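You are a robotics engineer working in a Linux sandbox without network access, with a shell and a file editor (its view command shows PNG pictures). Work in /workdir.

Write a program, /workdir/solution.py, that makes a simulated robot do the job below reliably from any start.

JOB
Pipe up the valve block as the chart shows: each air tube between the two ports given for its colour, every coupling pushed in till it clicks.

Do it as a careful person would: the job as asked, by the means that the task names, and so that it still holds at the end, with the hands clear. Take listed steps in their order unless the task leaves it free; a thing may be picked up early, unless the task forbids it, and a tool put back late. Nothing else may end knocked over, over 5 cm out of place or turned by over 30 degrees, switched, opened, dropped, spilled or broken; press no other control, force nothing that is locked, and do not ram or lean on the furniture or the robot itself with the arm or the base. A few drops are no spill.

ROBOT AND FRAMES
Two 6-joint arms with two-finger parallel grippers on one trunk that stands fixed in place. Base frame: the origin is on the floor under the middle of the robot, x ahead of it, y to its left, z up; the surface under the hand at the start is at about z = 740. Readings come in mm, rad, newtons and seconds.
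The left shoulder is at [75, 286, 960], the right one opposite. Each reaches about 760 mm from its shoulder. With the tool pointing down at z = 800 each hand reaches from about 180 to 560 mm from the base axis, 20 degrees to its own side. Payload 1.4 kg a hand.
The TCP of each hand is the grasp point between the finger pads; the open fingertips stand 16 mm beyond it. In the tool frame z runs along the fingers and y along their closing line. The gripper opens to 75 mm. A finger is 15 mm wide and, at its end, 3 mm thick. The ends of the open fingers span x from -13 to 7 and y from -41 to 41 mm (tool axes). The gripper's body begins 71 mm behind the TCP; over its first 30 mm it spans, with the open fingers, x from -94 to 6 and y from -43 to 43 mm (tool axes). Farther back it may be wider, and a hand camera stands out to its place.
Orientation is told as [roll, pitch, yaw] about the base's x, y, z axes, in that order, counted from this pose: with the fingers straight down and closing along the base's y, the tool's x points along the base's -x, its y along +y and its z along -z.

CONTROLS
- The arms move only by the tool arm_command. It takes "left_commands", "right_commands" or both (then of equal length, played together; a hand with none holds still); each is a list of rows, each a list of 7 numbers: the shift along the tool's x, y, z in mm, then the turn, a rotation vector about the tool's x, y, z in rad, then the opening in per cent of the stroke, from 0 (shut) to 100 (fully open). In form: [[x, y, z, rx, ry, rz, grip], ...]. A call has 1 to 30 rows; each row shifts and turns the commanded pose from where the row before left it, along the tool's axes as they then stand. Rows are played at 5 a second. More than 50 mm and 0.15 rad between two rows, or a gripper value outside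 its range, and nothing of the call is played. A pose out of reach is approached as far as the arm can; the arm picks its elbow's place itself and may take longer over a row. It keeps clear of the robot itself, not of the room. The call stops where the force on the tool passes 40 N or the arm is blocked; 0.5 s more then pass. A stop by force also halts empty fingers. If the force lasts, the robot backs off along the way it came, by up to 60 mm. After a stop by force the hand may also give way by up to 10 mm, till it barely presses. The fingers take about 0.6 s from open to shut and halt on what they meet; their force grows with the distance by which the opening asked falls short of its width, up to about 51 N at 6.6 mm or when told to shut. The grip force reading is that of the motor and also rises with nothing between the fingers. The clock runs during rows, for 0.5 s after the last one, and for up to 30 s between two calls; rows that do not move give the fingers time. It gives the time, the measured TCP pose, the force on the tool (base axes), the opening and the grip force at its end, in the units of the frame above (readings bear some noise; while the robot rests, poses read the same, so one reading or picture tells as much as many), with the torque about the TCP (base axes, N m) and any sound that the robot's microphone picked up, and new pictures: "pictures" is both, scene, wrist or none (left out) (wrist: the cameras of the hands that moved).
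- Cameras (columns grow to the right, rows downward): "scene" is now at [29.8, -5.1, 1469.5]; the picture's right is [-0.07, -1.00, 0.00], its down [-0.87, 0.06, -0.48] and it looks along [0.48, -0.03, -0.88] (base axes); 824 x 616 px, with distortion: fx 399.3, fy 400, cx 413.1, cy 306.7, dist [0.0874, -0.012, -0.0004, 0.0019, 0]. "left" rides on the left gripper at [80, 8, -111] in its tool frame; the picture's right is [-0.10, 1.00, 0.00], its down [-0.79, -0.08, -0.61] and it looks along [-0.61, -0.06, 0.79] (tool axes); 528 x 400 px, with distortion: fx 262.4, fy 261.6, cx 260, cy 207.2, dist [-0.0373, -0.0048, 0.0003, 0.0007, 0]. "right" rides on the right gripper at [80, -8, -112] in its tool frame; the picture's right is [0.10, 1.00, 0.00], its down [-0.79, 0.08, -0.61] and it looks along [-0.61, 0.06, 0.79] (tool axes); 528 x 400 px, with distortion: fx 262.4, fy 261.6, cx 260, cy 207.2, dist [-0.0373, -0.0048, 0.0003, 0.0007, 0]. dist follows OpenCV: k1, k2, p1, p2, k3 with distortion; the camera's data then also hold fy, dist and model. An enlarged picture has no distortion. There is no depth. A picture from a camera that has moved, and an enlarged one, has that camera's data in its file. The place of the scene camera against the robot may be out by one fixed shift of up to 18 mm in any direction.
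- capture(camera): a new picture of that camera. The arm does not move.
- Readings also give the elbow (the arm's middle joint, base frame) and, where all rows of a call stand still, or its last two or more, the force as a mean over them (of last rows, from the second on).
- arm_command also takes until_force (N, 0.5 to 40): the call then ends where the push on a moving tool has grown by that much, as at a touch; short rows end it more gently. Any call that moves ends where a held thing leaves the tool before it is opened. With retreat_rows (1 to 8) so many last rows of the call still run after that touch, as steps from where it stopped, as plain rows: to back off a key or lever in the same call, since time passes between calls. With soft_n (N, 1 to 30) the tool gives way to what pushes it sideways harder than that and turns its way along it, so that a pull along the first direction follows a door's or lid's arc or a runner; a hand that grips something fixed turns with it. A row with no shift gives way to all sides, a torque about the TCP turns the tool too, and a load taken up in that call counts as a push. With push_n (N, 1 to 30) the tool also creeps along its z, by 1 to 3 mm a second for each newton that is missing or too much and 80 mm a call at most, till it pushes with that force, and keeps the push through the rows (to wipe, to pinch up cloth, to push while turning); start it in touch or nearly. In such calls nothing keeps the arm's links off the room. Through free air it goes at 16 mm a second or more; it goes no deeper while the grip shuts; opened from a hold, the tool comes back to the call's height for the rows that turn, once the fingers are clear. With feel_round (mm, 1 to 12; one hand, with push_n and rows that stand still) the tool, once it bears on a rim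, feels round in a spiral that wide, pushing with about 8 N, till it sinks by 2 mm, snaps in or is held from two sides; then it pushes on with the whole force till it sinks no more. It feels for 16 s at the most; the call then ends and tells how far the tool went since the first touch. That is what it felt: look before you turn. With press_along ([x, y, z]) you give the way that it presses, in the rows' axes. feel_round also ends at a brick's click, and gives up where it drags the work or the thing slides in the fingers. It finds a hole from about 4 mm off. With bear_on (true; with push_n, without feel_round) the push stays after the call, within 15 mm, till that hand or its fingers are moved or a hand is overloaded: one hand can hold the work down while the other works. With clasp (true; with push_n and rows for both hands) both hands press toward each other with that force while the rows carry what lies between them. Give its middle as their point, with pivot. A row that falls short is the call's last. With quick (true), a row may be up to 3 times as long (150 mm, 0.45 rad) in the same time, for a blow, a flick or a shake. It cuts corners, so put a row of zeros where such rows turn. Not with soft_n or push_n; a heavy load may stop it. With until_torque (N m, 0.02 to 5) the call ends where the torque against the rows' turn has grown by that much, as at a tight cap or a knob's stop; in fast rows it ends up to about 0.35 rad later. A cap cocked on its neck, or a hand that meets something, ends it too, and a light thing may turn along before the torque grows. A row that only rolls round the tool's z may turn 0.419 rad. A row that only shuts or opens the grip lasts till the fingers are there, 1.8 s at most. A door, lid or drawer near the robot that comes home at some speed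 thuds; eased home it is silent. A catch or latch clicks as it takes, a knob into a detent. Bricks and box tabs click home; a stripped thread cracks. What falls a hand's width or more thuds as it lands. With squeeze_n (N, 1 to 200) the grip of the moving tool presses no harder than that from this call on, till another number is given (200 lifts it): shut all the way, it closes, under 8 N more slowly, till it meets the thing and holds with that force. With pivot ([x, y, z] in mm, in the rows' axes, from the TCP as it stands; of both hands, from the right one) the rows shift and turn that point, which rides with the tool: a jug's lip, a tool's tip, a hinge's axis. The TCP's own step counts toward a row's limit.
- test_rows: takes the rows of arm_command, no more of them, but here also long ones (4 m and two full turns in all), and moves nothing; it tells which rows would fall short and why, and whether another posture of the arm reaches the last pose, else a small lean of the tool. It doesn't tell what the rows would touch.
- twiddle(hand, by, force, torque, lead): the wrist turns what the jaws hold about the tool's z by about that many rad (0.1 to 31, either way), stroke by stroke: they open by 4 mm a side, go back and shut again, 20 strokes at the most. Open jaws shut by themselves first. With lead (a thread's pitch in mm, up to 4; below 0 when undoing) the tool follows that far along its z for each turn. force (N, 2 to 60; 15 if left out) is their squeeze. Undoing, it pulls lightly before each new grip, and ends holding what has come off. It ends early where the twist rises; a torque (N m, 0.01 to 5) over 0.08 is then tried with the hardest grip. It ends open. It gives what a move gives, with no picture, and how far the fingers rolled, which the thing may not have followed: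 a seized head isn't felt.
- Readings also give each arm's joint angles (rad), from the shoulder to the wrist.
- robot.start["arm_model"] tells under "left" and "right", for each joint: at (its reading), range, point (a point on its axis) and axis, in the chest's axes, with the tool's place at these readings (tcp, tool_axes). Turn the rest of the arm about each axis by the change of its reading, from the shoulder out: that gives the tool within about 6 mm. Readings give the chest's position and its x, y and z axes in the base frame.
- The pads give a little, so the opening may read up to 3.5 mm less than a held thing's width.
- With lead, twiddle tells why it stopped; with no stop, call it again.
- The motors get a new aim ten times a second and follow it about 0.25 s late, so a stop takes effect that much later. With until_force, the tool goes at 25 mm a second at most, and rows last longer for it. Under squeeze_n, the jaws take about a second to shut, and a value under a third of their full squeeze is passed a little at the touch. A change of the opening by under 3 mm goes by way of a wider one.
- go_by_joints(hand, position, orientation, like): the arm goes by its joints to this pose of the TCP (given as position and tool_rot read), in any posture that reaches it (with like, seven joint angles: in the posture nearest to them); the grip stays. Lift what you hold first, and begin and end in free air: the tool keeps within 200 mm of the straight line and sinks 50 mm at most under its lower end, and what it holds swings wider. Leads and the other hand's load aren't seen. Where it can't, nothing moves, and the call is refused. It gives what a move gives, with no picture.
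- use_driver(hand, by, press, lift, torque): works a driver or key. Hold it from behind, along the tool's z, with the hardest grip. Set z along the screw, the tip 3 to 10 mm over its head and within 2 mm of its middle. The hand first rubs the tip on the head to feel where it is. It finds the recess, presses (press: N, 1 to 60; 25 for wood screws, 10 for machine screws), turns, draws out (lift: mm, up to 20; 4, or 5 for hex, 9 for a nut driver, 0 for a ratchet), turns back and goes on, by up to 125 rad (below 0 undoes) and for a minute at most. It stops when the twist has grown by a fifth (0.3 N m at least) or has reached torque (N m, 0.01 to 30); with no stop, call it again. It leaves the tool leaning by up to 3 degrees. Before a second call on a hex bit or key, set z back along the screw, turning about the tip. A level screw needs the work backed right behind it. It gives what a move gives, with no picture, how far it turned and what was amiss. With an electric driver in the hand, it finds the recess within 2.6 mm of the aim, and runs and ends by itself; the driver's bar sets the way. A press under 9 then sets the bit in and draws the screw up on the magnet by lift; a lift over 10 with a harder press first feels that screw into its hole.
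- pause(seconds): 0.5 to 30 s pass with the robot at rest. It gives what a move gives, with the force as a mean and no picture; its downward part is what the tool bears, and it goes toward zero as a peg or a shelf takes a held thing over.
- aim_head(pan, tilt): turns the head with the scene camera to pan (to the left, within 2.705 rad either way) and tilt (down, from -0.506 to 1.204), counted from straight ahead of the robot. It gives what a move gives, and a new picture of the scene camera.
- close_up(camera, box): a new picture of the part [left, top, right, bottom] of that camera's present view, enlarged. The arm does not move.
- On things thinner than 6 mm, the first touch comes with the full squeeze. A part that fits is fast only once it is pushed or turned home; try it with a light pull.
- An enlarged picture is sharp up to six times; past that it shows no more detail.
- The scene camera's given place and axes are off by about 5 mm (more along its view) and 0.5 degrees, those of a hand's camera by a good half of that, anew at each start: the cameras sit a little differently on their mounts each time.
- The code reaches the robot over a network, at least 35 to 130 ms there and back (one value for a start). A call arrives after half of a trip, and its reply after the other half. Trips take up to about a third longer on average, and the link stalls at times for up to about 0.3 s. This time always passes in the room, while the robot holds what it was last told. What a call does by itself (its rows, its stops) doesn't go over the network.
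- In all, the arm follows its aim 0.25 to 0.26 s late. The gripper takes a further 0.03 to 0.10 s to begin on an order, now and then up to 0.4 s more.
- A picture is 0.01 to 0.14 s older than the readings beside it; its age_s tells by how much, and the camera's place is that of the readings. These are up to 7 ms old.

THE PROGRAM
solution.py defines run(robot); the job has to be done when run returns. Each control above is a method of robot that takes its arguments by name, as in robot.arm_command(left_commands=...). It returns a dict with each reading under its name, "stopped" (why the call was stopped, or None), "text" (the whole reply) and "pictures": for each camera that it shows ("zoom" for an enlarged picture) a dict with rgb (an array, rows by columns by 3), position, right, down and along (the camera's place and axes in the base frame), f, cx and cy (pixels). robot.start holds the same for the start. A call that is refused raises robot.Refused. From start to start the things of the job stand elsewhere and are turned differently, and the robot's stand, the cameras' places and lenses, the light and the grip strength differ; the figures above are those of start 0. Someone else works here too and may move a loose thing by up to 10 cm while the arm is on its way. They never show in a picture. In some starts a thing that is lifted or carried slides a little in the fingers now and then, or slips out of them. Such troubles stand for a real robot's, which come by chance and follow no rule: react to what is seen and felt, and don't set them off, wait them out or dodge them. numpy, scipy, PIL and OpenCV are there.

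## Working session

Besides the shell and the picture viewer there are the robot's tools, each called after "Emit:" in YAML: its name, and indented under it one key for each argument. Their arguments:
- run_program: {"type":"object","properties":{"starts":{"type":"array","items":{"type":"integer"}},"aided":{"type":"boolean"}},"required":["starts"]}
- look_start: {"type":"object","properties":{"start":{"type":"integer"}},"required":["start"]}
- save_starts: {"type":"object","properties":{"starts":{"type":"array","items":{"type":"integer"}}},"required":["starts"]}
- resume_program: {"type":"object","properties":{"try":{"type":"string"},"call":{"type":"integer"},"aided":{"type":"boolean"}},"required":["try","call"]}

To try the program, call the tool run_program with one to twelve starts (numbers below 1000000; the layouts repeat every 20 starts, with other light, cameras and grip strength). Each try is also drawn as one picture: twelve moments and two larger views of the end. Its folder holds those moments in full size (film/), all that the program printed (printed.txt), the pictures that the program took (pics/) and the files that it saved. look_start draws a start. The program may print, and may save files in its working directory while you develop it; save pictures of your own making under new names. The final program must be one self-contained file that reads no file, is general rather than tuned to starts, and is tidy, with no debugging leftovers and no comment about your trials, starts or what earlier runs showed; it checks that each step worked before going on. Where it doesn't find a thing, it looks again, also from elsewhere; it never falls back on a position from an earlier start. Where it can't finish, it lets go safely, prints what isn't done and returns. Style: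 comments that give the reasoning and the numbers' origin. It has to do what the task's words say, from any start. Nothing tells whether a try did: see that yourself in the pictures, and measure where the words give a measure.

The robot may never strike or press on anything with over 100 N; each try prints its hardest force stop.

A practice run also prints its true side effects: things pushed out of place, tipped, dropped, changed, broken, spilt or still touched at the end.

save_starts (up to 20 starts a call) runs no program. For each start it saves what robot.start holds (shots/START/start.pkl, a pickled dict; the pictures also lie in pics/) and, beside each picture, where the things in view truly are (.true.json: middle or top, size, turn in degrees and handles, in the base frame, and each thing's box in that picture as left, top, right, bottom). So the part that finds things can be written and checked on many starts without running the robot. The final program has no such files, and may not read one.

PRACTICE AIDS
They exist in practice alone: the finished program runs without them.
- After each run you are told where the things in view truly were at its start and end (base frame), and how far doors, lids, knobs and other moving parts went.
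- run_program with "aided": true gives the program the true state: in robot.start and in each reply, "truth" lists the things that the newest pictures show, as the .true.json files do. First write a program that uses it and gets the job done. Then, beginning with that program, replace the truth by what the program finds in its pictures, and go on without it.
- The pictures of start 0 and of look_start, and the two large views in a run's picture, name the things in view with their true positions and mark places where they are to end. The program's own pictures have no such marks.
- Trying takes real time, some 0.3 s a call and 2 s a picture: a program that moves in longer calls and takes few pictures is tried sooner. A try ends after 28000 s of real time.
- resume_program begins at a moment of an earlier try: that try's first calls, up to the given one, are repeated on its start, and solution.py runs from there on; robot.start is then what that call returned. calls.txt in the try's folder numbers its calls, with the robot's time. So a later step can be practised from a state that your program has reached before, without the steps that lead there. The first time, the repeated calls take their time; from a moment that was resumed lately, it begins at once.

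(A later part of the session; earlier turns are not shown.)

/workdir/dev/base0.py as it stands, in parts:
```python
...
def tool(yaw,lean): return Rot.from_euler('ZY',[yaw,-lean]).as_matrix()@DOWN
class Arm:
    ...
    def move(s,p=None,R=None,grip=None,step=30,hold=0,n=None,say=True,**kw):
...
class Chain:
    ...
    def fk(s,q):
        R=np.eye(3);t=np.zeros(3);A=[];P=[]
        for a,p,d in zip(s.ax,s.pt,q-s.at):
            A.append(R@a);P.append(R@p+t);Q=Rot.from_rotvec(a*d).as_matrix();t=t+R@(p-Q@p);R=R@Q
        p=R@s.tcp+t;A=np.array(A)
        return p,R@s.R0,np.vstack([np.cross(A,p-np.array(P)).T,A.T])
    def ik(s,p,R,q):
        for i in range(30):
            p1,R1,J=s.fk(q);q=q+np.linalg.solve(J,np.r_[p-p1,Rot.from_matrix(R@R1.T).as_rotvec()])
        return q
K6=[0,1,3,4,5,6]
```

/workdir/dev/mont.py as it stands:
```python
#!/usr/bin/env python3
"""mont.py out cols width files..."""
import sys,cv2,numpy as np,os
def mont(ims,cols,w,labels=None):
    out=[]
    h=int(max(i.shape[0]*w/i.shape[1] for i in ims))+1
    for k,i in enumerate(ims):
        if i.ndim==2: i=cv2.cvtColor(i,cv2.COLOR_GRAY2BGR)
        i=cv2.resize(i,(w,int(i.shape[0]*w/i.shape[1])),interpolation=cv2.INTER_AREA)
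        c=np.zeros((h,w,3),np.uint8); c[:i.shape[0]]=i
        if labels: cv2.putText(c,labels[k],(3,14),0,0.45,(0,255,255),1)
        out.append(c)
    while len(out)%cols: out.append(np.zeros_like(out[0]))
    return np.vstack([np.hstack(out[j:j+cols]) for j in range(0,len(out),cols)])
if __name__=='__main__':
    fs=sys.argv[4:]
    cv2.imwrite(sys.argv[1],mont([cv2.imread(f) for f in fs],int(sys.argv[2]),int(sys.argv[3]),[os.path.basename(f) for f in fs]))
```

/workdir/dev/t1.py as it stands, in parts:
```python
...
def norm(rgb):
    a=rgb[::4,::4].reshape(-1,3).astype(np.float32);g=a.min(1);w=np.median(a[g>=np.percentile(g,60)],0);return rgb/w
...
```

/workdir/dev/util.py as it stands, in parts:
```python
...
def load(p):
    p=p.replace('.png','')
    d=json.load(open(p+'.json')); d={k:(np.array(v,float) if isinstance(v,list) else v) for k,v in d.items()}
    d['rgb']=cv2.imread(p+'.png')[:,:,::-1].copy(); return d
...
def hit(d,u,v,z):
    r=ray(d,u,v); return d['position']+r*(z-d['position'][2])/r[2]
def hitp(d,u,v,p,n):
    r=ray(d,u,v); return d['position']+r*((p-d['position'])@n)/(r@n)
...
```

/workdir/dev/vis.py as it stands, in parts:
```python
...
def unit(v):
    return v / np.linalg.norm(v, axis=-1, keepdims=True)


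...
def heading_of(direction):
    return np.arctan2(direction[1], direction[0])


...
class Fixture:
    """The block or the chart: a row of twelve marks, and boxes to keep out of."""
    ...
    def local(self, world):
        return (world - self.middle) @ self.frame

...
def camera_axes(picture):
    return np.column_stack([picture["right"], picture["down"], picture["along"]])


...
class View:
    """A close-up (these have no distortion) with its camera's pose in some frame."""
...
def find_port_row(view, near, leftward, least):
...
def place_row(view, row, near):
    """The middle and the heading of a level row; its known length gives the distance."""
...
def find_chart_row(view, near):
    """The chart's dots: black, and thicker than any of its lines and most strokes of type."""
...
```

```bash
cd /workdir; cat src/2_vision.py
```

```text
# ---------------------------------------------------------------- pictures

def camera_axes(picture):
    return np.column_stack([picture["right"], picture["down"], picture["along"]])


def ramp(values, zero, one):
    return np.clip((values - zero) / (one - zero), 0, 1)


class View:
    """A close-up (these have no distortion) with its camera's pose in some frame."""

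    def __init__(self, picture, origin, axes):
        self.origin, self.axes = origin, axes
        self.focal = picture["f"]
        self.centre = np.array([picture["cx"], picture["cy"]])
        # The light, pale part of any picture is table, block or chart.  Dividing by it
        # takes out exposure and colour cast.
        rgb = cv2.GaussianBlur(picture["rgb"].astype(np.float32), (0, 0), 0.8)
        sample = rgb[::4, ::4].reshape(-1, 3)
        pale = sample.min(axis=1)
        self.rgb = rgb / np.maximum(np.median(sample[pale >= np.percentile(pale, 60)], axis=0), 1)
        self.hue, self.saturation, self.value = cv2.split(cv2.cvtColor(self.rgb, cv2.COLOR_RGB2HSV))

    def project(self, points):
        seen = (points - self.origin) @ self.axes
        return seen[..., :2] / np.maximum(seen[..., 2:], 1) * self.focal + self.centre

    def rays(self, pixels):
        flat = (pixels - self.centre) / self.focal
        return unit(np.concatenate([flat, np.ones_like(flat[..., :1])], axis=-1) @ self.axes.T)

    def scale(self, point):
        """Pixels to the mm at a point."""
        return self.focal / np.linalg.norm(point - self.origin)

    def cover(self, solids):
        """A map that is 1 where convex solids, given by their corners, are seen."""
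        mask = np.zeros(self.value.shape, np.float32)
        for solid in solids:
            pixels = np.round(self.project(solid)).astype(np.int32)
            cv2.fillConvexPoly(mask, cv2.convexHull(pixels), 1)
        return mask

    def likeness(self, colour):
        """How much each pixel looks like a tube of this colour, from 0 to 1."""
        if HUES[colour] is None:
            return ramp(self.value, 0.5, 0.33) * ramp(self.saturation, 0.55, 0.4)
        # Red, orange and yellow are neighbours; green and blue stand alone.
        width = 12 if HUES[colour] < 60 else 35
        off = np.abs((self.hue - HUES[colour] + 180) % 360 - 180)
        return ramp(off, width, 0.65 * width) * ramp(self.saturation, 0.3, 0.5)

    def brass(self):
        """How much redder than blue each pixel is: about 0 on steel, 0.25 on brass."""
        return (self.rgb[..., 0] - self.rgb[..., 2]) / (self.rgb.sum(axis=2) + 0.3)


def sample(image, pixels, outside=0.0):
    pixels = pixels.astype(np.float32)
    return cv2.remap(image, pixels[..., 0], pixels[..., 1], cv2.INTER_LINEAR, borderValue=outside)


class Camera:
    """One of the cameras, placed in the world (head) or in the tool frame (hands)."""

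    def __init__(self, robot, name, picture, origin, axes):
        self.robot, self.name, self.origin, self.axes = robot, name, origin, axes
        self.size = np.array(picture["rgb"].shape[1::-1])
        self.lens = np.array([[picture["f"], 0, picture["cx"]],
                              [0, picture.get("fy", picture["f"]), picture["cy"]], [0, 0, 1]])
        self.distortion = np.array(picture.get("dist", np.zeros(5)), float)

    def look(self, points, margin):
        """A close-up that holds the points with a margin (mm) round them."""
        seen = (np.atleast_2d(points) - self.origin) @ self.axes
        # Beyond the picture's corners the lens model folds back on itself.
        flat = np.clip(seen / np.maximum(seen[:, 2:], 1), -1.5, 1.5)
        pixels = cv2.projectPoints(flat, np.zeros(3), np.zeros(3), self.lens,
                                   self.distortion)[0][:, 0]
        extent = np.ptp(pixels, axis=0) + 2 * margin * self.lens[0, 0] / seen[:, 2].mean()
        half = self.size * np.clip((extent / self.size).max(), 1 / 6, 0.95) / 2
        middle = np.clip((pixels.min(axis=0) + pixels.max(axis=0)) / 2, half, self.size - half)
        box = [int(round(edge)) for edge in (*(middle - half), *(middle + half))]
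        picture = self.robot.close_up(camera=self.name, box=box)["pictures"]["zoom"]
        return View(picture, self.origin, self.axes)


# ---------------------------------------------------------------- rows of twelve

def blobs(mask, smallest, largest):
    """The middles of the compact patches whose width in pixels lies within the limits."""
    _, _, stats, middles = cv2.connectedComponentsWithStats(mask.astype(np.uint8))
    width, height = stats[1:, cv2.CC_STAT_WIDTH], stats[1:, cv2.CC_STAT_HEIGHT]
    return middles[1:][(width >= smallest) & (width <= largest) & (height <= 1.7 * width)
                       & (height >= 0.3 * width)]


def match_row(pixels, leftward, least):
    """Pick out of stray marks the row that is spaced like the ports: {port index: pixel}.

    The uneven spacing tells which mark is which port even where some are hidden.
    """
    lines = set()
    for a, b in combinations(range(len(pixels)), 2):
        span = pixels[b] - pixels[a]
        off = np.abs((pixels - pixels[a]) @ unit(np.array([-span[1], span[0]])))
        on_line = np.flatnonzero(off < 1 + 0.006 * np.linalg.norm(span))
        if len(on_line) >= least:
            lines.add(tuple(on_line))
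    triples = PORT_LEFT[list(combinations(range(12), 3))]
    best, best_score = {}, 0
    for line in sorted(lines, key=len, reverse=True)[:12]:
        marks = pixels[list(line)]
        marks = marks[np.argsort(-marks @ leftward)]
        along = (marks - marks[0]) @ unit(marks[-1] - marks[0])
        middle = len(marks) // 2
        for anchors in ((0, middle, -1), (1, middle - 1, -2), (2, middle, -1), (0, middle - 1, -3)):
            # Three marks fix the perspective along the row: along = (a y + b) / (c y + 1).
            at = np.broadcast_to(along[list(anchors)], triples.shape)
            system = np.stack([triples, np.ones_like(triples), -at * triples], axis=-1)
            a, b, c = (np.linalg.pinv(system) @ at[..., None]).transpose(1, 0, 2)
            expected = (a * PORT_LEFT + b) / np.maximum(c * PORT_LEFT + 1, 0.1)
            miss = np.abs(expected[..., None] - along) / np.abs(a[..., None])
            scores = np.clip(1 - (miss.min(axis=2) / 3) ** 2, 0, 1).sum(axis=1)
            pick = scores.argmax()
            if scores[pick] > best_score:
                best_score = scores[pick]
                best = {i: marks[m.argmin()] for i, m in enumerate(miss[pick]) if m.min() < 3}
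    return best if len(best) >= least else {}


def find_port_row(view, near, leftward, least):
    scale = view.scale(near)
    brass = cv2.GaussianBlur(view.brass(), (0, 0), scale)
    # The polished front mirrors coloured things; only what is as small as a port counts.
    brass = cv2.morphologyEx(brass, cv2.MORPH_TOPHAT, np.ones((1, int(24 * scale))))
    leftward = unit(view.project(near + leftward) - view.project(near))
    rows = [match_row(blobs(brass > bar, 9 * scale, 21 * scale), leftward, least)
            for bar in (0.06, 0.04, 0.025)]
    return max(rows, key=len)


def place_row(view, row, near):
    """The middle and the heading of a level row; its known length gives the distance."""
    indices, pixels = list(row), np.array(list(row.values()))

    def misses(x):
        return (view.project(Fixture(x[:3], x[3], ()).port(indices)) - pixels).ravel()

    x = least_squares(misses, [*near, 0], loss="soft_l1", f_scale=0.5, x_scale=[1, 1, 1, 0.005]).x
    return x[:3], x[3]


def find_chart_row(view, near):
    """The chart's dots: black, and thicker than any of its lines and most strokes of type."""
    scale = view.scale(near)
    depth = cv2.distanceTransform((view.value < 0.55).astype(np.uint8), cv2.DIST_L2, 5)
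    leftward = np.array([-1.0, 0.0])
    for radius in (4.5, 4.0, 5.0, 3.5):
        core = cv2.dilate((depth > radius * scale).astype(np.uint8), np.ones((5, 5)))
        row = match_row(blobs(core, 5, 5 + 10 * scale), leftward, 12)
        if row:
            return row
    return {}


def read_chart(view, row):
    """{colour: its two ports}, from the line that hangs from each dot; empty if unclear.

    The chart draws the ports in the order in which they stand on the block.
    """
    maps = {colour: view.likeness(colour) for colour in HUES}
    right = (row[11] - row[0]) / np.ptp(PORT_LEFT)
    down = np.array([-right[1], right[0]])
    patch = np.array([[x * right + y * down for x in range(-9, 10)] for y in range(15, 27)])
    wanted = {}
    for index in range(12):
        # A line crosses every row of the patch; the thin frame round the dots only one or two.
        widths = {colour: np.median(sample(image, row[index] + patch).sum(axis=1))
                  for colour, image in maps.items()}
        colour = max(widths, key=widths.get)
        if widths[colour] > 1.5:
            wanted.setdefault(colour, []).append(index)
    complete = len(wanted) == len(HUES) and all(len(ports) == 2 for ports in wanted.values())
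    return wanted if complete else {}


# ---------------------------------------------------------------- fitting outlines

def fit_outline(view, place, outline, sigma, start, scale, reach):
    """Move a model till its outline lies on the picture's edges.

    place(x, points) puts model points into the view's frame; x has the prior 0 +- sigma.
    outline(x) gives the model points to use, their normals in the picture and a function
    that rates edges along these.  The search narrows from reach (mm) to a pixel or two.
    Returns x and, for each point, whether it ended on an edge.
    """
    x, sigma = np.array(start, float), np.array(sigma, float)
    finest = max(1.2, 0.22 * scale)
    for width in (*np.geomspace(max(reach * scale, finest), finest, 6), finest, finest):
        points, normals, rate = outline(x)
        if len(points) < 8:
            return x, np.zeros(1, bool)
        pixels = view.project(place(x, points))
        steps = np.arange(-np.ceil(2 * width) - 4, np.ceil(2 * width) + 4.1, 0.5)
        strength = rate(pixels[:, None] + steps[:, None] * normals[:, None])
        peaks = (strength >= np.roll(strength, 1, 1)) & (strength >= np.roll(strength, -1, 1))
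        best = (peaks * strength * np.exp(-0.5 * (steps / width) ** 2)).argmax(axis=1)
        offsets = steps[best]
        trust = np.minimum(strength[np.arange(len(best)), best], 1) * (np.abs(offsets) < 2 * width)
        slopes = np.column_stack([
            ((view.project(place(x + 0.01 * nudge, points)) - pixels) * normals).sum(axis=1) * 100
            for nudge in np.diag(sigma)])
        change = np.zeros(len(x))
        for _ in range(4):
            # Neighbouring points err together, so each counts as less exact than it looks.
            weights = trust / (1 + ((offsets - slopes @ change) / (0.6 * width)) ** 2) / width ** 2
            change = np.linalg.solve((slopes.T * weights) @ slopes + np.eye(len(x)),
                                     (slopes.T * weights) @ offsets - x / sigma)
        x += change * sigma
    return x, (trust > 0.4) & (np.abs(offsets - slopes @ change) < 1.2 * finest)


def rise(profiles, pixels):
    """The change of profiles (two samples to the pixel) over so many pixels either way."""
    return np.roll(profiles, -2 * pixels, axis=1) - np.roll(profiles, 2 * pixels, axis=1)


def normals_of(tangents, outward):
    normals = unit(np.column_stack([-tangents[:, 1], tangents[:, 0]]) + 1e-9)
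    return normals * np.where((normals * outward).sum(axis=1) < 0, -1, 1)[:, None]


def fit_coupling(view, colour, guess, up, sigma, hidden=None, starts=((0,) * 5,)):
    """Refine a coupling's axis; returns it and the share of its outline that is seen.

    sigma: how far it may be from the guess, as (ahead, left, up, pitch, yaw).
    """
    frame = frame_along(guess.ahead, up)
    shell = rings(SLEEVE + BODY)
    likeness = view.likeness(colour)
    seam_ahead, seam_radius = BODY[0]

    def place(x, points):
        return guess.point + (x[:3] + points @ turn([0, x[3], x[4]]).T) @ frame.T

    def outline(x):
        pixels = view.project(place(x, shell))
        hull = cv2.convexHull(pixels.astype(np.float32), returnPoints=False)[:, 0]
        hull = np.append(hull, hull[0])
        sides = np.diff(pixels[hull], axis=0)
        run = np.append(0, np.cumsum(np.linalg.norm(sides, axis=1)))
        even = (np.arange(90) + 0.5) / 90 * run[-1]
        rim = np.column_stack([np.interp(even, run, shell[hull, k]) for k in range(3)])
        rim_normals = normals_of(sides[np.searchsorted(run, even) - 1],
                                 view.project(place(x, rim)) - pixels.mean(axis=0))
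        # The seam between the coloured body and the steel sleeve, on the camera's side.
        eye = (view.origin - guess.point) @ frame
        angles = np.arctan2(eye[1], eye[2]) + np.linspace(-1.1, 1.1, 16)
        seam = np.column_stack([np.full(16, seam_ahead), seam_radius * np.sin(angles),
                                seam_radius * np.cos(angles)])
        seam_pixels = view.project(place(x, seam))
        seam_normals = normals_of(np.gradient(seam_pixels, axis=0),
                                  view.project(place(x, seam + [1, 0, 0])) - seam_pixels)
        points, normals = np.vstack([rim, seam]), np.vstack([rim_normals, seam_normals])
        if hidden is not None:
            covered = sample(hidden, view.project(place(x, points))[None], 1.0)[0] > 0
            # The underside of the body's rear end is nearer to the camera than the fingers.
            seen = ~covered | ((points[:, 0] < -4) & (points[:, 2] < 0.5))
            points, normals = points[seen], normals[seen]
        steel = points[:, :1] > seam_ahead + 0.1

        def rate(profiles):
            like, value = sample(likeness, profiles), sample(view.value, profiles)
            contrast = np.linalg.norm(rise(sample(view.rgb, profiles), 1), axis=2) / (value + 0.2)
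            inner, outer = np.roll(like, 5, axis=1), np.roll(like, -5, axis=1)
            if HUES[colour] is None:  # shadows are nearly as dark, but have no sharp edge
                fitting = np.where(steel, 0.7, inner * (rise(value, 1) > 0))
            else:
                fitting = np.where(steel, 0.7 * (1 - np.maximum(inner, outer)),
                                   np.clip(inner - outer, 0, 1))
            return fitting * np.sqrt(contrast / 0.25) * (np.roll(value, -5, axis=1) > 0)

        return points, normals, rate

    fits = [fit_outline(view, place, outline, sigma, start, view.scale(guess.point), 2.0)
            for start in starts]
    x, on_edge = max(fits, key=lambda fit: fit[1].mean() - 0.01 * np.sum((fit[0] / sigma) ** 2))
    point, ahead = place(x, np.array([[0.0, 0, 0], [1, 0, 0]]))
    return Axis(point, ahead - point), on_edge.mean()


def hexagon_edges():
    """Points on both edges of a port's brass ring, and the ways out of the brass there."""
    points, outward = [], []
    for flat, way in zip(HEXAGON_FLATS, (-1, 1)):
        for angle in np.arange(6) * np.pi / 3:
            normal = np.array([0, np.cos(angle), np.sin(angle)])
            for along in np.linspace(-0.45, 0.45, 6):
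                points.append(flat * (normal + along * np.cross([1, 0, 0], normal)))
                outward.append(way * normal)
    return np.array(points), np.array(outward)


def fit_ports(view, guesses, frame, hidden):
    """Refine where ports are that stand within 10 mm of the guesses, all shifted alike.

    Returns, for each, its middle and the share of its edges that is seen.
    """
    edges, outward = hexagon_edges()
    brass = view.brass()

    # First the common shift, by brass inside the edges and none outside.
    shifts = np.mgrid[0:1, -10:10.1:0.5, -10:10.1:0.5].reshape(3, -1).T
    votes = np.zeros(len(shifts))
    for guess in guesses:
        inner, outer = (view.project(guess + (shifts[:, None] + edges + way * outward) @ frame.T)
                        for way in (-0.9, 0.9))
        seen = sample(hidden, inner, 1.0) + sample(hidden, outer, 1.0) == 0
        votes += (np.clip(sample(brass, inner) - sample(brass, outer), -0.1, 0.1) * seen).sum(1)

    def fit(guess):
        def place(x, points):
            return guess + (x + points) @ frame.T

        def rate(profiles):
            return np.sqrt(np.maximum(-rise(sample(brass, profiles), 1), 0) / 0.08)

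        def outline(x):
            pixels = view.project(place(x, edges))
            normals = normals_of(view.project(place(x, edges + np.cross([1, 0, 0], outward)))
                                 - pixels, view.project(place(x, edges + outward)) - pixels)
            seen = sample(hidden, pixels[None], 1.0)[0] == 0
            return edges[seen], normals[seen], rate

        x, on_edge = fit_outline(view, place, outline, (6, 3, 3), np.zeros(3),
                                 view.scale(guess), 1.0)
        return place(x, np.zeros(3)), on_edge.sum() / len(edges)

    return [fit(guess + frame @ shifts[votes.argmax()]) for guess in guesses]


# ---------------------------------------------------------------- couplings on the table

def table_grid(low, high, height):
    """World points, 1 mm apart; rows run along x, columns along y."""
    x, y = np.meshgrid(np.arange(low[0], high[0]), np.arange(low[1], high[1]), indexing="ij")
    return np.stack([x, y, np.full(x.shape, height)], axis=-1).astype(float)


def coupling_pattern(heading, sight):
    """A matched filter for a lying coupling, as a camera looking along sight maps it."""
    def shadow(profile):
        points = rings(profile, 12) @ frame_along(level(heading)).T
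        flat = points[:, :2] - np.outer(points[:, 2], sight[:2] / sight[2])
        mask = np.zeros((81, 81), np.uint8)
        corners = np.round((flat[:, ::-1] + 40) * 16).astype(np.int32)
        return cv2.fillConvexPoly(mask, cv2.convexHull(corners), 1, shift=4)

    body = shadow([(ahead, radius - 1) for ahead, radius in BODY])
    tube = shadow(((-14, 1), (-27, 1))) & ~body
    beside = shadow(((19, 12), (-24, 12))) & ~shadow([(ahead, radius + 1) for ahead, radius in BODY])
    beside &= ~shadow(((-14, 3), (-30, 5)))
    return (0.8 * body / body.sum() + 0.2 * tube / max(tube.sum(), 1)
            - 1.0 * beside / beside.sum()).astype(np.float32)


def spot_couplings(view, colour, low, high, headings, hidden, count):
    """The likeliest places of lying couplings within a rectangle of the table, best first."""
    grid = table_grid(np.asarray(low) - 30, np.asarray(high) + 30, LYING_Z)
    plan = sample(view.likeness(colour) * (1 - hidden), view.project(grid))
    # Only where the colour is wider than a tube is the filter worth trying.
    width = cv2.blur(plan, (11, 11))[30:-30, 30:-30]
    padded = cv2.copyMakeBorder(plan, 25, 25, 25, 25, cv2.BORDER_CONSTANT)
    width *= cv2.blur(plan, (61, 61))[30:-30, 30:-30] < 0.7
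    found = []
    while width.max() > 0.55 and len(found) < 60:
        row, column = np.unravel_index(width.argmax(), width.shape)
        width[max(row - 14, 0):row + 15, max(column - 14, 0):column + 15] = 0
        middle = grid[row + 30, column + 30]
        patch = padded[row:row + 111, column:column + 111]
        scores = np.array([cv2.matchTemplate(patch, coupling_pattern(heading, middle - view.origin),
                                             cv2.TM_CCORR) for heading in headings])
        best, dx, dy = np.unravel_index(scores.argmax(), scores.shape)
        found.append((scores.max(), Axis(middle + [dx - 15, dy - 15, 0], level(headings[best]))))
    spots = []
    for score, axis in sorted(found, key=lambda item: -item[0]):
        if score > 0.3 and all(np.linalg.norm(axis.point - other.point) > 12 for _, other in spots):
            spots.append((score, axis))
    return spots[:count]
```

```bash
cd /workdir; cat dev/base0.py; echo ------; cat dev/util.py; echo ------; cat dev/t2.py; echo -----; cat solution.py
```

```text
import numpy as np, pickle, time
from scipy.spatial.transform import Rotation as Rot
np.set_printoptions(precision=2,suppress=True,linewidth=170)
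DOWN=np.diag([-1.,1,-1])
def tool(yaw,lean): return Rot.from_euler('ZY',[yaw,-lean]).as_matrix()@DOWN
class Arm:
    def __init__(s,robot,side):
        s.robot=robot;s.side=side;s.take(robot.start);s.cp=s.p.copy();s.cR=s.R.copy();s.grip=s.gap/.75
        s.grip=min(100,s.grip)
    def take(s,r):
        s.r=r;s.p=np.array(r[s.side+'_position']);s.R=Rot.from_euler('xyz',r[s.side+'_tool_rot']).as_matrix()@DOWN
        s.gap=r[s.side+'_finger_gap'];s.F=np.array(r[s.side+'_ft_force']);s.q=np.array(r[s.side+'_joint angles'])
    def move(s,p=None,R=None,grip=None,step=30,hold=0,n=None,say=True,**kw):
        p=s.cp if p is None else np.array(p,float);R=s.cR if R is None else R
        if grip is not None:s.grip=grip
        w=Rot.from_matrix(s.cR.T@R).as_rotvec()
        n=n or int(max(1,np.ceil(np.linalg.norm(p-s.cp)/step),np.ceil(np.linalg.norm(w)/.12)))
        rows=[];d=(p-s.cp)/n;Rc=s.cR
        for i in range(n):
            rows.append([*map(float,Rc.T@d),*map(float,w/n),s.grip]);Rc=Rc@Rot.from_rotvec(w/n).as_matrix()
        rows+=[[0,0,0,0,0,0,s.grip]]*hold
        r=s.robot.arm_command(**{s.side+'_commands':rows},**kw);s.take(r);s.cp=p.copy();s.cR=R.copy()
        if say: print(r['clock'],'cmd',s.cp,'at',s.p,'err',s.p-s.cp,np.degrees(Rot.from_matrix(s.R@s.cR.T).as_rotvec()),'F',s.F,'gap',s.gap,r['stopped'],[k for k in r if 'sound' in k or 'hear' in k])
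        return r
class Chain:
    def __init__(s,start,side):
        m=start['arm_model'][side];k=[0,1,3,4,5,6]
        s.at=np.array(m['at'])[k];s.pt=np.array(m['point'])[k]+start['chest position'];s.ax=np.array(m['axis'])[k];s.ax/=np.linalg.norm(s.ax,axis=1)[:,None]
        s.tcp=np.array(m['tcp'])+start['chest position'];s.R0=Rot.from_matrix(np.array(m['tool_axes']).T).as_matrix();s.rng=np.array(m['range'])[k]
    def fk(s,q):
        R=np.eye(3);t=np.zeros(3);A=[];P=[]
        for a,p,d in zip(s.ax,s.pt,q-s.at):
            A.append(R@a);P.append(R@p+t);Q=Rot.from_rotvec(a*d).as_matrix();t=t+R@(p-Q@p);R=R@Q
        p=R@s.tcp+t;A=np.array(A)
        return p,R@s.R0,np.vstack([np.cross(A,p-np.array(P)).T,A.T])
    def ik(s,p,R,q):
        for i in range(30):
            p1,R1,J=s.fk(q);q=q+np.linalg.solve(J,np.r_[p-p1,Rot.from_matrix(R@R1.T).as_rotvec()])
        return q
K6=[0,1,3,4,5,6]
------
import json,cv2,numpy as np,pickle,glob,os,sys
sys.path.insert(0,'/workdir'); sys.path.insert(0,'/workdir/dev')
from mont import mont
np.set_printoptions(precision=2,suppress=True,linewidth=170)
def load(p):
    p=p.replace('.png','')
    d=json.load(open(p+'.json')); d={k:(np.array(v,float) if isinstance(v,list) else v) for k,v in d.items()}
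    d['rgb']=cv2.imread(p+'.png')[:,:,::-1].copy(); return d
def ray(d,u,v): return d['along']+d['right']*(u-d['cx'])/d['f']+d['down']*(v-d['cy'])/d['f']
def hit(d,u,v,z):
    r=ray(d,u,v); return d['position']+r*(z-d['position'][2])/r[2]
def hitp(d,u,v,p,n):
    r=ray(d,u,v); return d['position']+r*((p-d['position'])@n)/(r@n)
def truth(i):
    T={}
    for c in ('scene','left','right'):
        for t in json.load(open(f'/workdir/shots/{i%20}/pics/000_{c}.true.json'))['things']:
            if 'coupling' in t['name']: T[tuple(t['centre'])]=t
    return list(T.values())
def show(view,k=1): 
    im=np.clip(view.rgb[:,:,::-1]*170,0,255).astype('uint8')
    return cv2.resize(im,None,fx=k,fy=k,interpolation=cv2.INTER_CUBIC) if k!=1 else im.copy()
def draw_coupling(S,im,view,ax,k=1,col=(255,0,255)):
    F=S.frame_along(ax.ahead,np.array([0.01,0.02,1.]))
    for prof in (S.SLEEVE+S.BODY,((S.PIN_TIP,1),(S.PIN_TIP-2,2.5))):
        uv=(view.project(ax.point+S.rings(prof)@F.T)+.5)*k-.5
        cv2.polylines(im,[cv2.convexHull(np.round(uv*16).astype('int32'))],True,col,1,cv2.LINE_AA,4)
------
from util import *
import vis as S,time
def V(p,dz=0):
    d=load(p);return S.View(d,d['position']+[0,0,dz],S.camera_axes(d))
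crops=[]
for i in (0,2,5,7,9,10,11,13,15,18):
    P=f'runs/009_start{i}/pics/';t0=time.time()
    v=V(P+'009_zoom');near=np.array([500,0,781.]);row=S.find_port_row(v,near,np.array([0,1.,0]),9);m,h=S.place_row(v,row,near);dz=781-m[2];m[2]=781
    blk=S.Fixture(m,h,S.BLOCK_BOXES)
    v=V(P+'010_zoom',dz);near=np.array([760,0,920.]);r2=S.find_chart_row(v,near);mc,hc=S.place_row(v,r2,near) if r2 else (near,0)
    ch=S.Fixture(mc,hc,S.CHART_BOXES)
    print(i,len(row),m,round(np.degrees(h),1),round(dz,1),'chart',mc,round(np.degrees(hc)),S.read_chart(v,r2)=={'black':[0,4],'blue':[1,3],'green':[2,6],'yellow':[5,9],'red':[7,11],'orange':[8,10]} if r2 else None,round(time.time()-t0,1))
    if i in(7,10,13):
        im=show(v)
        for c in blk.corners()+ch.corners(): cv2.polylines(im,[cv2.convexHull(v.project(c).astype('int32'))],True,(0,0,255))
        crops.append(im)
    E=[];sc=[];fp=[]
    for n,cols,lo,hi in (('011',('green','blue','black'),(250,40),(740,540)),('012',('red','orange','yellow'),(250,-540),(740,-40))):
        v=V(P+n+'_zoom',dz);hid=v.cover(blk.corners()+ch.corners())
        for c in cols:
            for k,(s,ax) in enumerate(S.spot_couplings(v,c,lo,hi,np.arange(36)*10*S.DEG,hid,4)):
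                a,q=S.fit_coupling(v,c,ax,S.UP,(3,3,.3,.02,.2))
                T=[t for t in truth(i) if c in t['name'] and np.linalg.norm(t['centre']-a.point)<30]
                (sc if k<2 else fp).append(f'{c[:3]} {s:.2f}/{q:.2f}')
                if T: E.append([*(a.point+8*a.ahead-T[0]['centre'])[:2],(np.degrees(S.heading_of(a.ahead))-T[0]['yaw']-90+180)%360-180,T[0]['centre'][1]])
    E=np.array(E);print('   ',E.mean(0)[:3],E.std(0)[:3],'yscale%',round(np.polyfit(E[:,3],E[:,1],1)[0]*100,2),sorted(sc,key=lambda s:s[4:])[:3],fp,round(time.time()-t0,1))
cv2.imwrite('/tmp/a.png',mont(crops,3,620))
-----
import numpy as np, pickle, time
from scipy.spatial.transform import Rotation as Rot
np.set_printoptions(precision=2,suppress=True,linewidth=170)
DOWN=np.diag([-1.,1,-1])
def tool(yaw,lean): return Rot.from_euler('ZY',[yaw,-lean]).as_matrix()@DOWN
class Arm:
    def __init__(s,robot,side):
        s.robot=robot;s.side=side;s.take(robot.start);s.cp=s.p.copy();s.cR=s.R.copy();s.grip=s.gap/.75
        s.grip=min(100,s.grip)
    def take(s,r):
        s.r=r;s.p=np.array(r[s.side+'_position']);s.R=Rot.from_euler('xyz',r[s.side+'_tool_rot']).as_matrix()@DOWN
        s.gap=r[s.side+'_finger_gap'];s.F=np.array(r[s.side+'_ft_force']);s.q=np.array(r[s.side+'_joint angles'])
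    def move(s,p=None,R=None,grip=None,step=30,hold=0,n=None,say=True,**kw):
        p=s.cp if p is None else np.array(p,float);R=s.cR if R is None else R
        if grip is not None:s.grip=grip
        w=Rot.from_matrix(s.cR.T@R).as_rotvec()
        n=n or int(max(1,np.ceil(np.linalg.norm(p-s.cp)/step),np.ceil(np.linalg.norm(w)/.12)))
        rows=[];d=(p-s.cp)/n;Rc=s.cR
        for i in range(n):
            rows.append([*map(float,Rc.T@d),*map(float,w/n),s.grip]);Rc=Rc@Rot.from_rotvec(w/n).as_matrix()
        rows+=[[0,0,0,0,0,0,s.grip]]*hold
        r=s.robot.arm_command(**{s.side+'_commands':rows},**kw);s.take(r);s.cp=p.copy();s.cR=R.copy()
        if say: print(r['clock'],'cmd',s.cp,'at',s.p,'err',s.p-s.cp,np.degrees(Rot.from_matrix(s.R@s.cR.T).as_rotvec()),'F',s.F,'gap',s.gap,r['stopped'],[k for k in r if 'sound' in k or 'hear' in k])
        return r
class Chain:
    def __init__(s,start,side):
        m=start['arm_model'][side];k=[0,1,3,4,5,6]
        s.at=np.array(m['at'])[k];s.pt=np.array(m['point'])[k]+start['chest position'];s.ax=np.array(m['axis'])[k];s.ax/=np.linalg.norm(s.ax,axis=1)[:,None]
        s.tcp=np.array(m['tcp'])+start['chest position'];s.R0=Rot.from_matrix(np.array(m['tool_axes']).T).as_matrix();s.rng=np.array(m['range'])[k]
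    def fk(s,q):
        R=np.eye(3);t=np.zeros(3);A=[];P=[]
        for a,p,d in zip(s.ax,s.pt,q-s.at):
            A.append(R@a);P.append(R@p+t);Q=Rot.from_rotvec(a*d).as_matrix();t=t+R@(p-Q@p);R=R@Q
        p=R@s.tcp+t;A=np.array(A)
        return p,R@s.R0,np.vstack([np.cross(A,p-np.array(P)).T,A.T])
    def ik(s,p,R,q):
        for i in range(30):
            p1,R1,J=s.fk(q);q=q+np.linalg.solve(J,np.r_[p-p1,Rot.from_matrix(R@R1.T).as_rotvec()])
        return q
K6=[0,1,3,4,5,6]
def run(robot):
    a=Arm(robot,'left');a.cp=np.array([445,138,792.]);a.cR=tool(0,np.radians(40));a.grip=0
    b=Arm(robot,'right')
    b.move([330,-240,930],tool(np.radians(90),np.radians(58)),say=False)
    def go(p,pic=False,yaw=0):
        r=a.move(p,tool(np.radians(yaw),np.radians(40)),say=False,step=15,pictures='both')
        T=r['truth']
        if pic: T=T+robot.close_up(camera='right',box=[100,50,428,300])['truth']
        print(p,sorted({(tuple(int(x) for x in t['centre']),t['yaw']+90,t.get('tilt')) for t in T if t['name']=='green coupling'}))
    go([400,90,792],1)
    for z in (850,900,950,1000,1050): go([400,90,z],1)
    for z in (950,900,850,792): go([400,90,z],1)
    for y in (60,30,0,-30,-60): go([400,y,792])
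    go([450,-60,792])
```

View /workdir/start0/pics/000_scene.png

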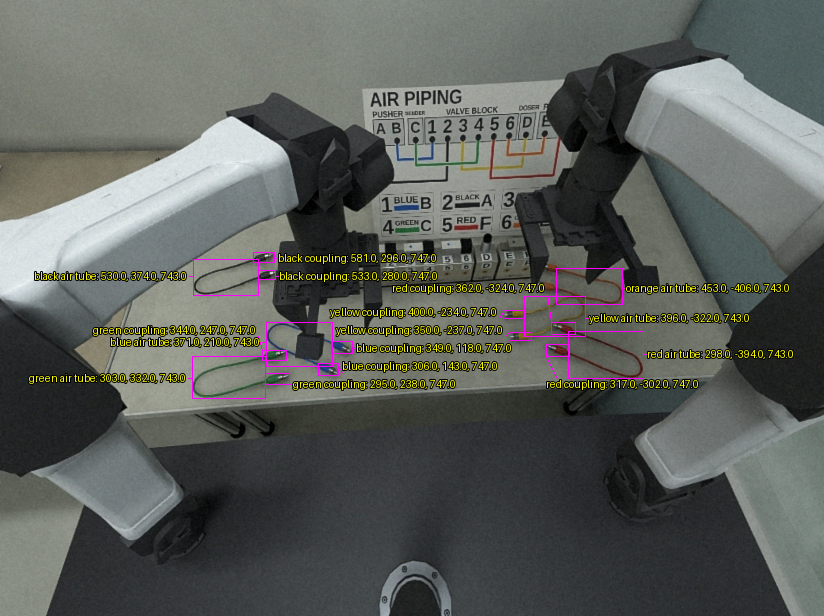

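```bash
cd /workdir; python dev/mont.py /tmp/a.png 2 824 runs/009_start7/pics/010_zoom.png runs/009_start7/pics/008_scene.png runs/009_start7/pics/011_zoom.png runs/009_start7/pics/012_zoom.png; python -c "
import pickle;d=pickle.load(open('shots/1/start.pkl','rb'))
import pprint;pprint.pprint(d['arm_model']['left'],width=200);pprint.pprint(d['arm_model']['right'],width=200); print({k:v for k,v in d['pictures']['left'].items() if k!='rgb'}); print(d.keys())"
```

```text
{'at': [-0.47368, 0.09198, 0.0, 1.63468, 1.4097, 1.58336, -0.47316],
 'axis': [[0.0, 0.0, -1.0], [-0.4562, 0.8899, 0.0], [0.0, 0.0, 0.0], [-0.4562, 0.8899, 0.0], [-0.4562, 0.8899, 0.0], [0.8899, 0.4562, 0.0053], [0.001, -0.0136, 0.9999]],
 'point': [[60.0, 300.0, -40.9], [77.8, 309.1, 0.0], [77.8, 309.1, 0.0], [99.4, 320.2, 262.9], [323.1, 434.8, 284.1], [358.5, 453.1, 210.3], [323.3, 435.5, 174.8]],
 'range': [[-2.58309, 3.01942], [-1.53589, 2.05949], [0.0, 0.0], [0.03491, 3.05433], [-1.53589, 1.53589], [0.03491, 3.10669], [-2.05949, 2.05949]],
 'slides': [False, False, False, False, False, False, False],
 'tcp': [279.2, 437.3, 43.9],
 'tool_axes': [[-1.0, -0.0007, 0.001], [-0.0007, 0.9999, 0.0136], [-0.001, 0.0136, -0.9999]]}
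{'at': [-0.68714, 0.07959, 0.0, 1.53432, 1.51983, 1.58197, -0.68539],
 'axis': [[0.0, 0.0, 1.0], [0.6343, 0.7731, 0.0], [0.0, 0.0, 0.0], [0.6343, 0.7731, 0.0], [0.6343, 0.7731, 0.0], [-0.773, 0.6343, -0.0078], [-0.0011, -0.0136, -0.9999]],
 'point': [[60.0, -300.0, -40.9], [75.5, -312.7, 0.0], [75.5, -312.7, 0.0], [91.7, -326.0, 263.2], [282.9, -482.9, 312.5], [313.9, -508.3, 238.9], [283.3, -483.8, 203.2]],
 'range': [[-2.58309, 3.01942], [-1.53589, 2.05949], [0.0, 0.0], [0.03491, 3.05433], [-1.53589, 1.53589], [0.03491, 3.10669], [-2.05949, 2.05949]],
 'slides': [False, False, False, False, False, False, False],
 'tcp': [239.2, -485.5, 72.3],
 'tool_axes': [[-1.0, 0.0018, 0.001], [0.0018, 0.9999, -0.0136], [-0.0011, -0.0136, -0.9999]]}
{'position': array([ 199.9,  443.3, 1115.8]), 'right': array([0.097 , 0.9952, 0.0121]), 'down': array([ 0.7886, -0.0843,  0.6092]), 'along': array([ 0.6073, -0.0496, -0.7929]), 'f': 262.4, 'cx': 260.0, 'cy': 207.2, 'fy': 261.6, 'dist': array([-0.0373, -0.0048,  0.0003,  0.0007,  0.    ]), 'model': 'radial', 'age_s': 0.098}
dict_keys(['stopped', 'text', 'clock', 'left_position', 'left_tool_rot', 'left_ft_force', 'left_moment', 'left_finger_gap', 'left_gripper_force', 'left_joint angles', 'left_elbow', 'right_position', 'right_tool_rot', 'right_ft_force', 'right_moment', 'right_finger_gap', 'right_gripper_force', 'right_joint angles', 'right_elbow', 'chest position', 'chest axes', 'head pan, tilt', 'pictures', 'arm_model'])
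```

View /tmp/a.png

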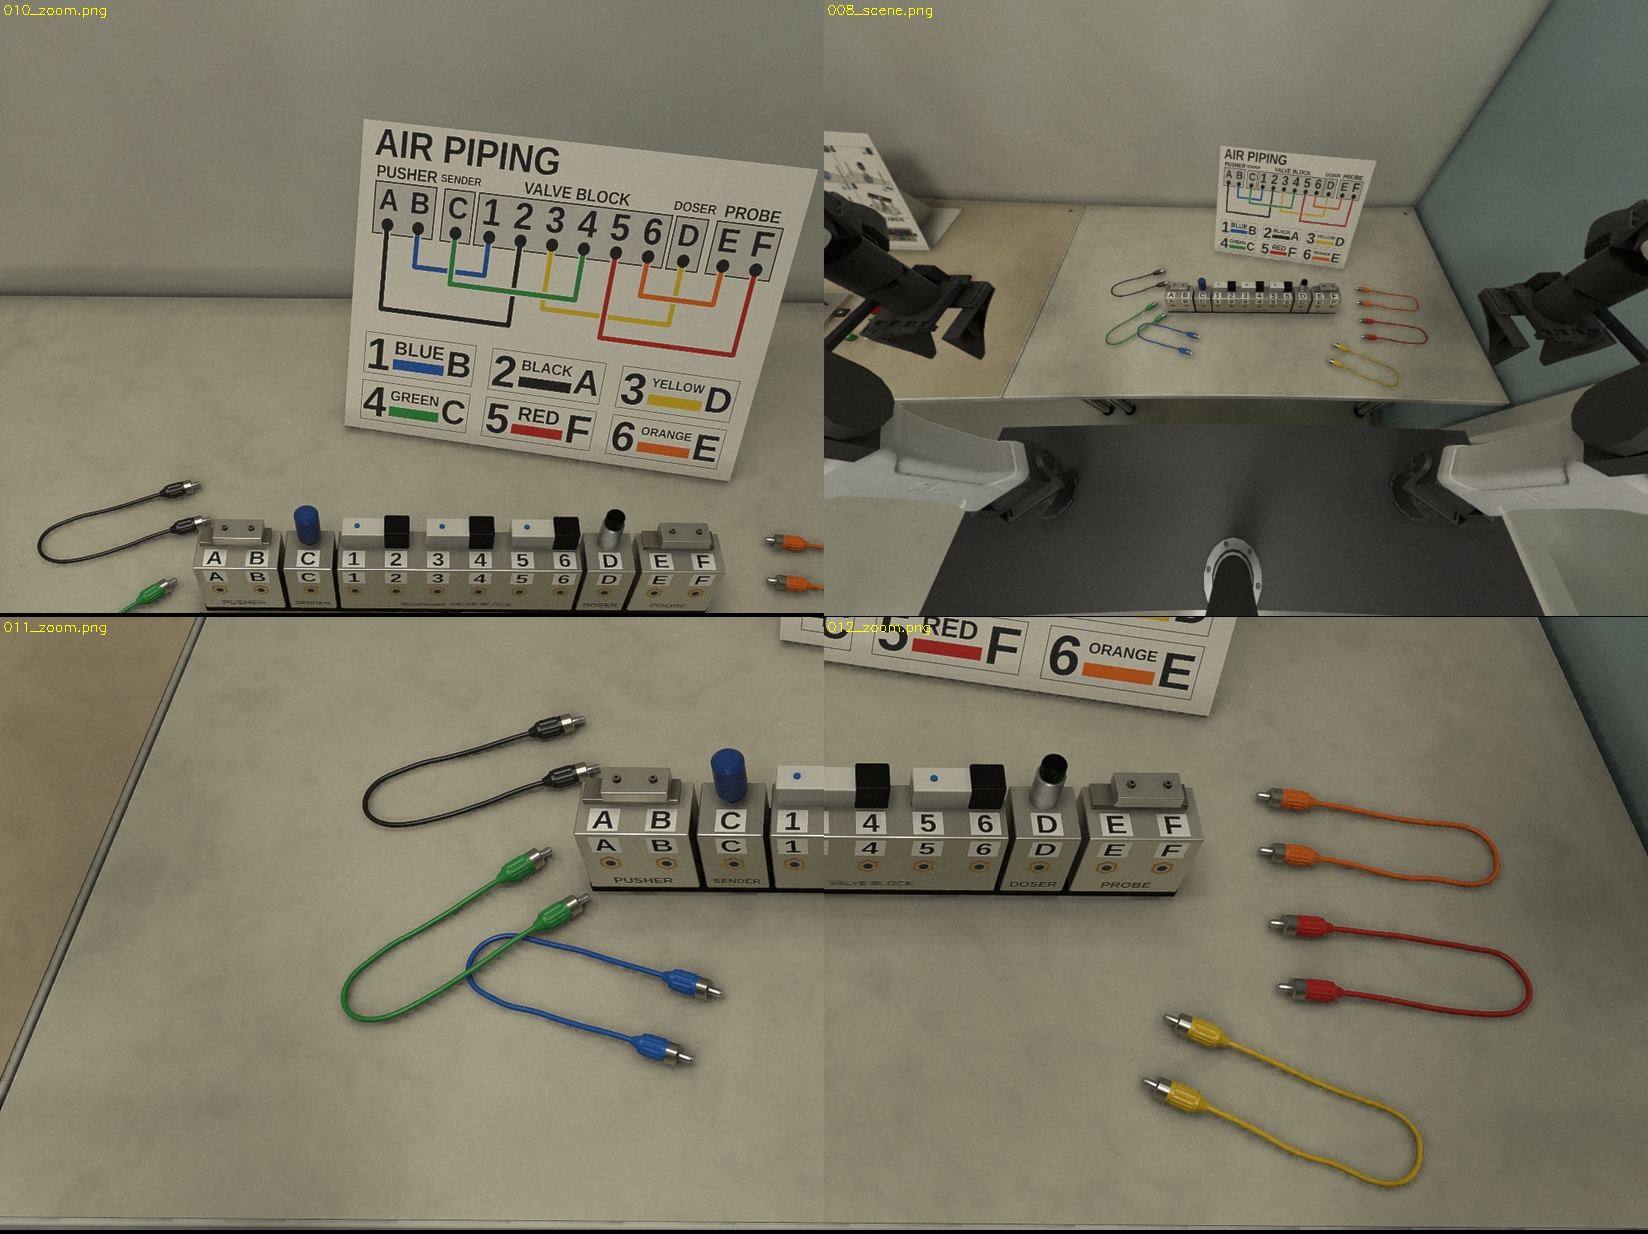

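```bash
cd /workdir; cat > /tmp/c.py <<'E'
import sys;sys.path.insert(0,'dev')
from util import *
import vis as S
from scipy.optimize import least_squares
P='runs/009_start7/pics/'
def V(p,dz=0):
    d=load(p);return S.View(d,d['position']+[0,0,dz],S.camera_axes(d))
v=V(P+'009_zoom');near=np.array([500,0,781.]);row=S.find_port_row(v,near,np.array([0,1.,0]),9);m,h=S.place_row(v,row,near);dz=781-m[2];m[2]=781;print(m,h,dz)
d=load(P+'010_zoom');d['position'][2]+=dz
BL,BR=hit(d,345,425,741),hit(d,730,480,741);print(BL,BR,np.linalg.norm(BL-BR));W=np.linalg.norm(BL-BR)
for z in (980,1000,1020,1040):
    a,b=hit(d,364,119,z),hit(d,819,169,z);print(z,a,b,np.linalg.norm(a-b))
zs=least_squares(lambda z:np.linalg.norm(hit(d,364,119,z[0])-hit(d,819,169,z[0]))-W,[1000]).x[0]
TL,TR=hit(d,364,119,zs),hit(d,819,169,zs);n=S.unit(np.cross(BL-BR,TL-BL));print(TL,TR,n)
v=V(P+'010_zoom',dz);r2=S.find_chart_row(v,np.array([760,0,920.]))
D=np.array([hitp(d,*r2[i],BL,n) for i in range(12)]);print(D[[0,-1]],np.linalg.norm(D[0]-D[-1])/440)
F=S.Fixture(D.mean(0),S.heading_of(BL-BR)-np.pi/2,())
print(F.local(np.array([BL,BR,TL,TR])))
print([t for t in json.load(open('shots/7/pics/000_scene.true.json'))['things'] if 'chart' in t['name']])
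E
python /tmp/c.py; python dev/mont.py /tmp/a.png 3 528 runs/010_start1/pics/0{03,11,15,17,20,21}_zoom.png; ls runs/010_start1/pics | grep png | tr '\n' ' '; cat runs/010_start1/calls.txt | cut -c1-170
```

```text
[475.13 -40.57 781.  ] -0.00864931757948073 -13.261581782915414
[721.94  76.41 741.  ] [ 642.36 -338.06  741.  ] 422.04104865247393
980 [910.93  49.63 980.  ] [ 824.32 -385.47  980.  ] 443.6381665633325
1000 [ 874.56   47.57 1000.  ] [ 791.54 -369.45 1000.  ] 425.2084713094199
1020 [ 838.19   45.51 1020.  ] [ 758.77 -353.44 1020.  ] 406.77877605550714
1040 [ 801.82   43.45 1040.  ] [ 726.   -337.43 1040.  ] 388.34908080159437
[ 868.31   47.22 1003.44] [ 785.91 -366.7  1003.44] [ 0.85 -0.16 -0.49]
[[ 818.83   26.48  924.86]
 [ 750.11 -327.95  923.72]] 0.8205338392182626
[[-104.23  211.38 -183.27]
 [-104.23 -210.66 -183.27]
 [  45.02  210.31   79.16]
 [  42.15 -211.72   79.16]]
[]
000_left.png 000_right.png 000_scene.png 003_zoom.png 010_left.png 010_scene.png 011_zoom.png 015_zoom.png 016_left.png 016_scene.png 017_zoom.png 018_right.png 020_zoom.png 021_zoom.png 1 2.8 s arm_command
2 4.4 s arm_command
3 4.5 s close_up
4 6.0 s arm_command
5 9.6 s arm_command
6 13.2 s arm_command
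7 14.8 s arm_command
8 15.9 s arm_command
9 16.1 s close_up
10 16.9 s arm_command
11 18.5 s arm_command
12 19.6 s arm_command
13 19.7 s close_up
14 22.9 s arm_command
15 23.1 s close_up
16 23.1 s capture
17 24.1 s arm_command
18 24.2 s close_up
19 24.3 s close_up
```

View /tmp/a.png

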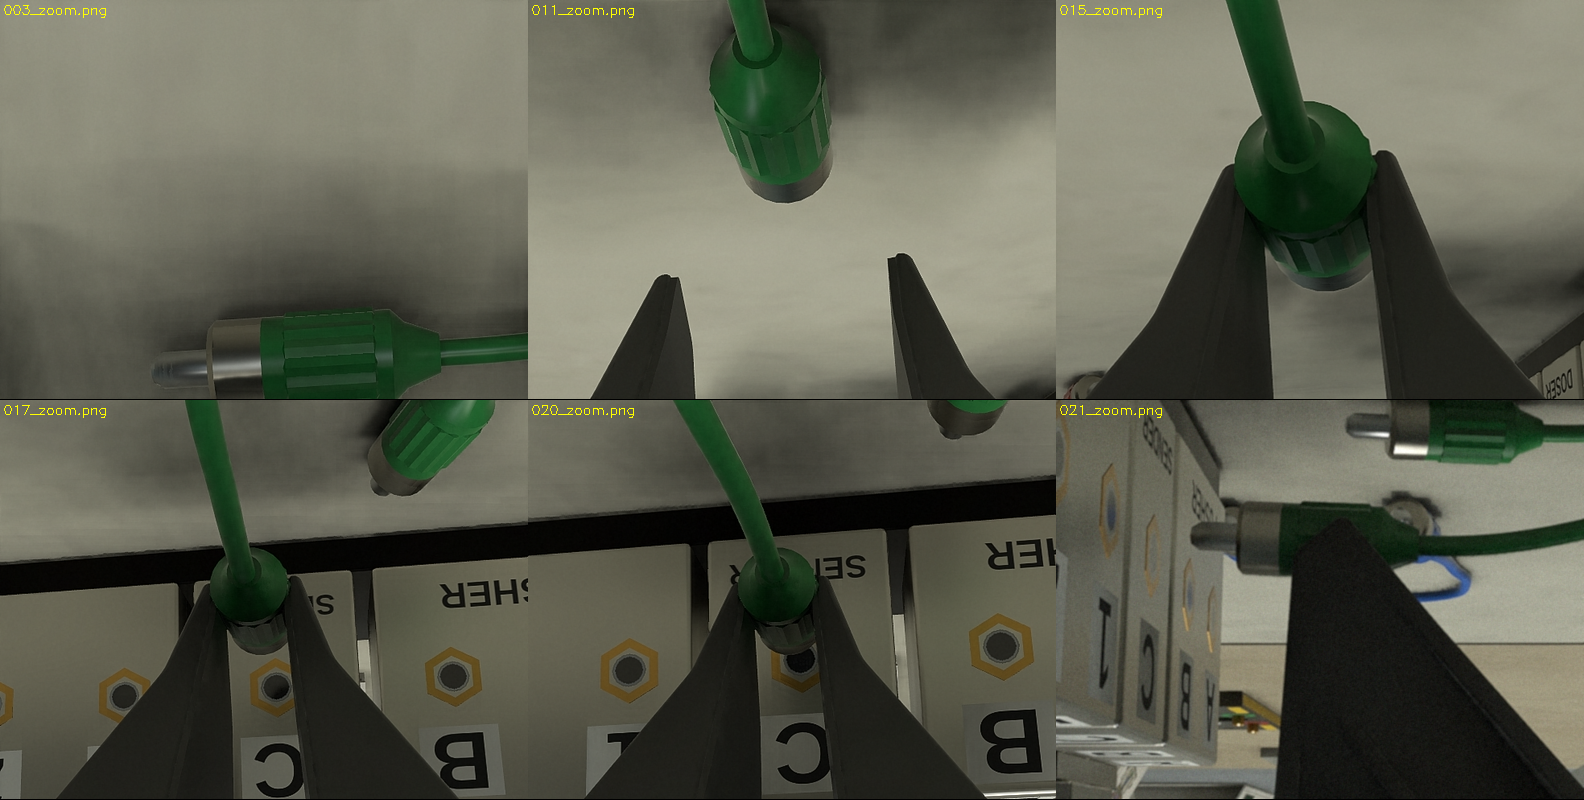

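```bash
cd /workdir; cp dev/base0.py solution.py; cat >> solution.py <<'E'

def run(robot):
    rng=np.random.default_rng(0)
    a=Arm(robot,'left');b=Arm(robot,'right');C=Chain(robot.start,'left')
    b.move([250,-470,1000],tool(0,0),say=False)
    a.move([380,150,900],tool(0,np.radians(38)),say=False)
    a.move([400,150,810],say=False)
    q0=C.ik(a.cp,a.cR,a.q[K6]);L=[]
    def go(q,**k):
        p,R,_=C.fk(q);a.move(p,R,say=False,**k);L.append((q,C.ik(a.p,a.R,q),a.p.copy(),p))
    for i in range(14): go(q0+rng.normal(size=6)*0.02,n=3)
    for i in range(14): go(q0+rng.normal(size=6)*0.02,n=3,hold=3)
    for k in [*range(0,10),*range(10,-10,-1),*range(-10,1)]: go(q0+k*0.002*np.array([1,1,1,2,2,2]),n=1)
    pickle.dump(L,open('fric.pkl','wb'))
E
```

```text
(no output)
```

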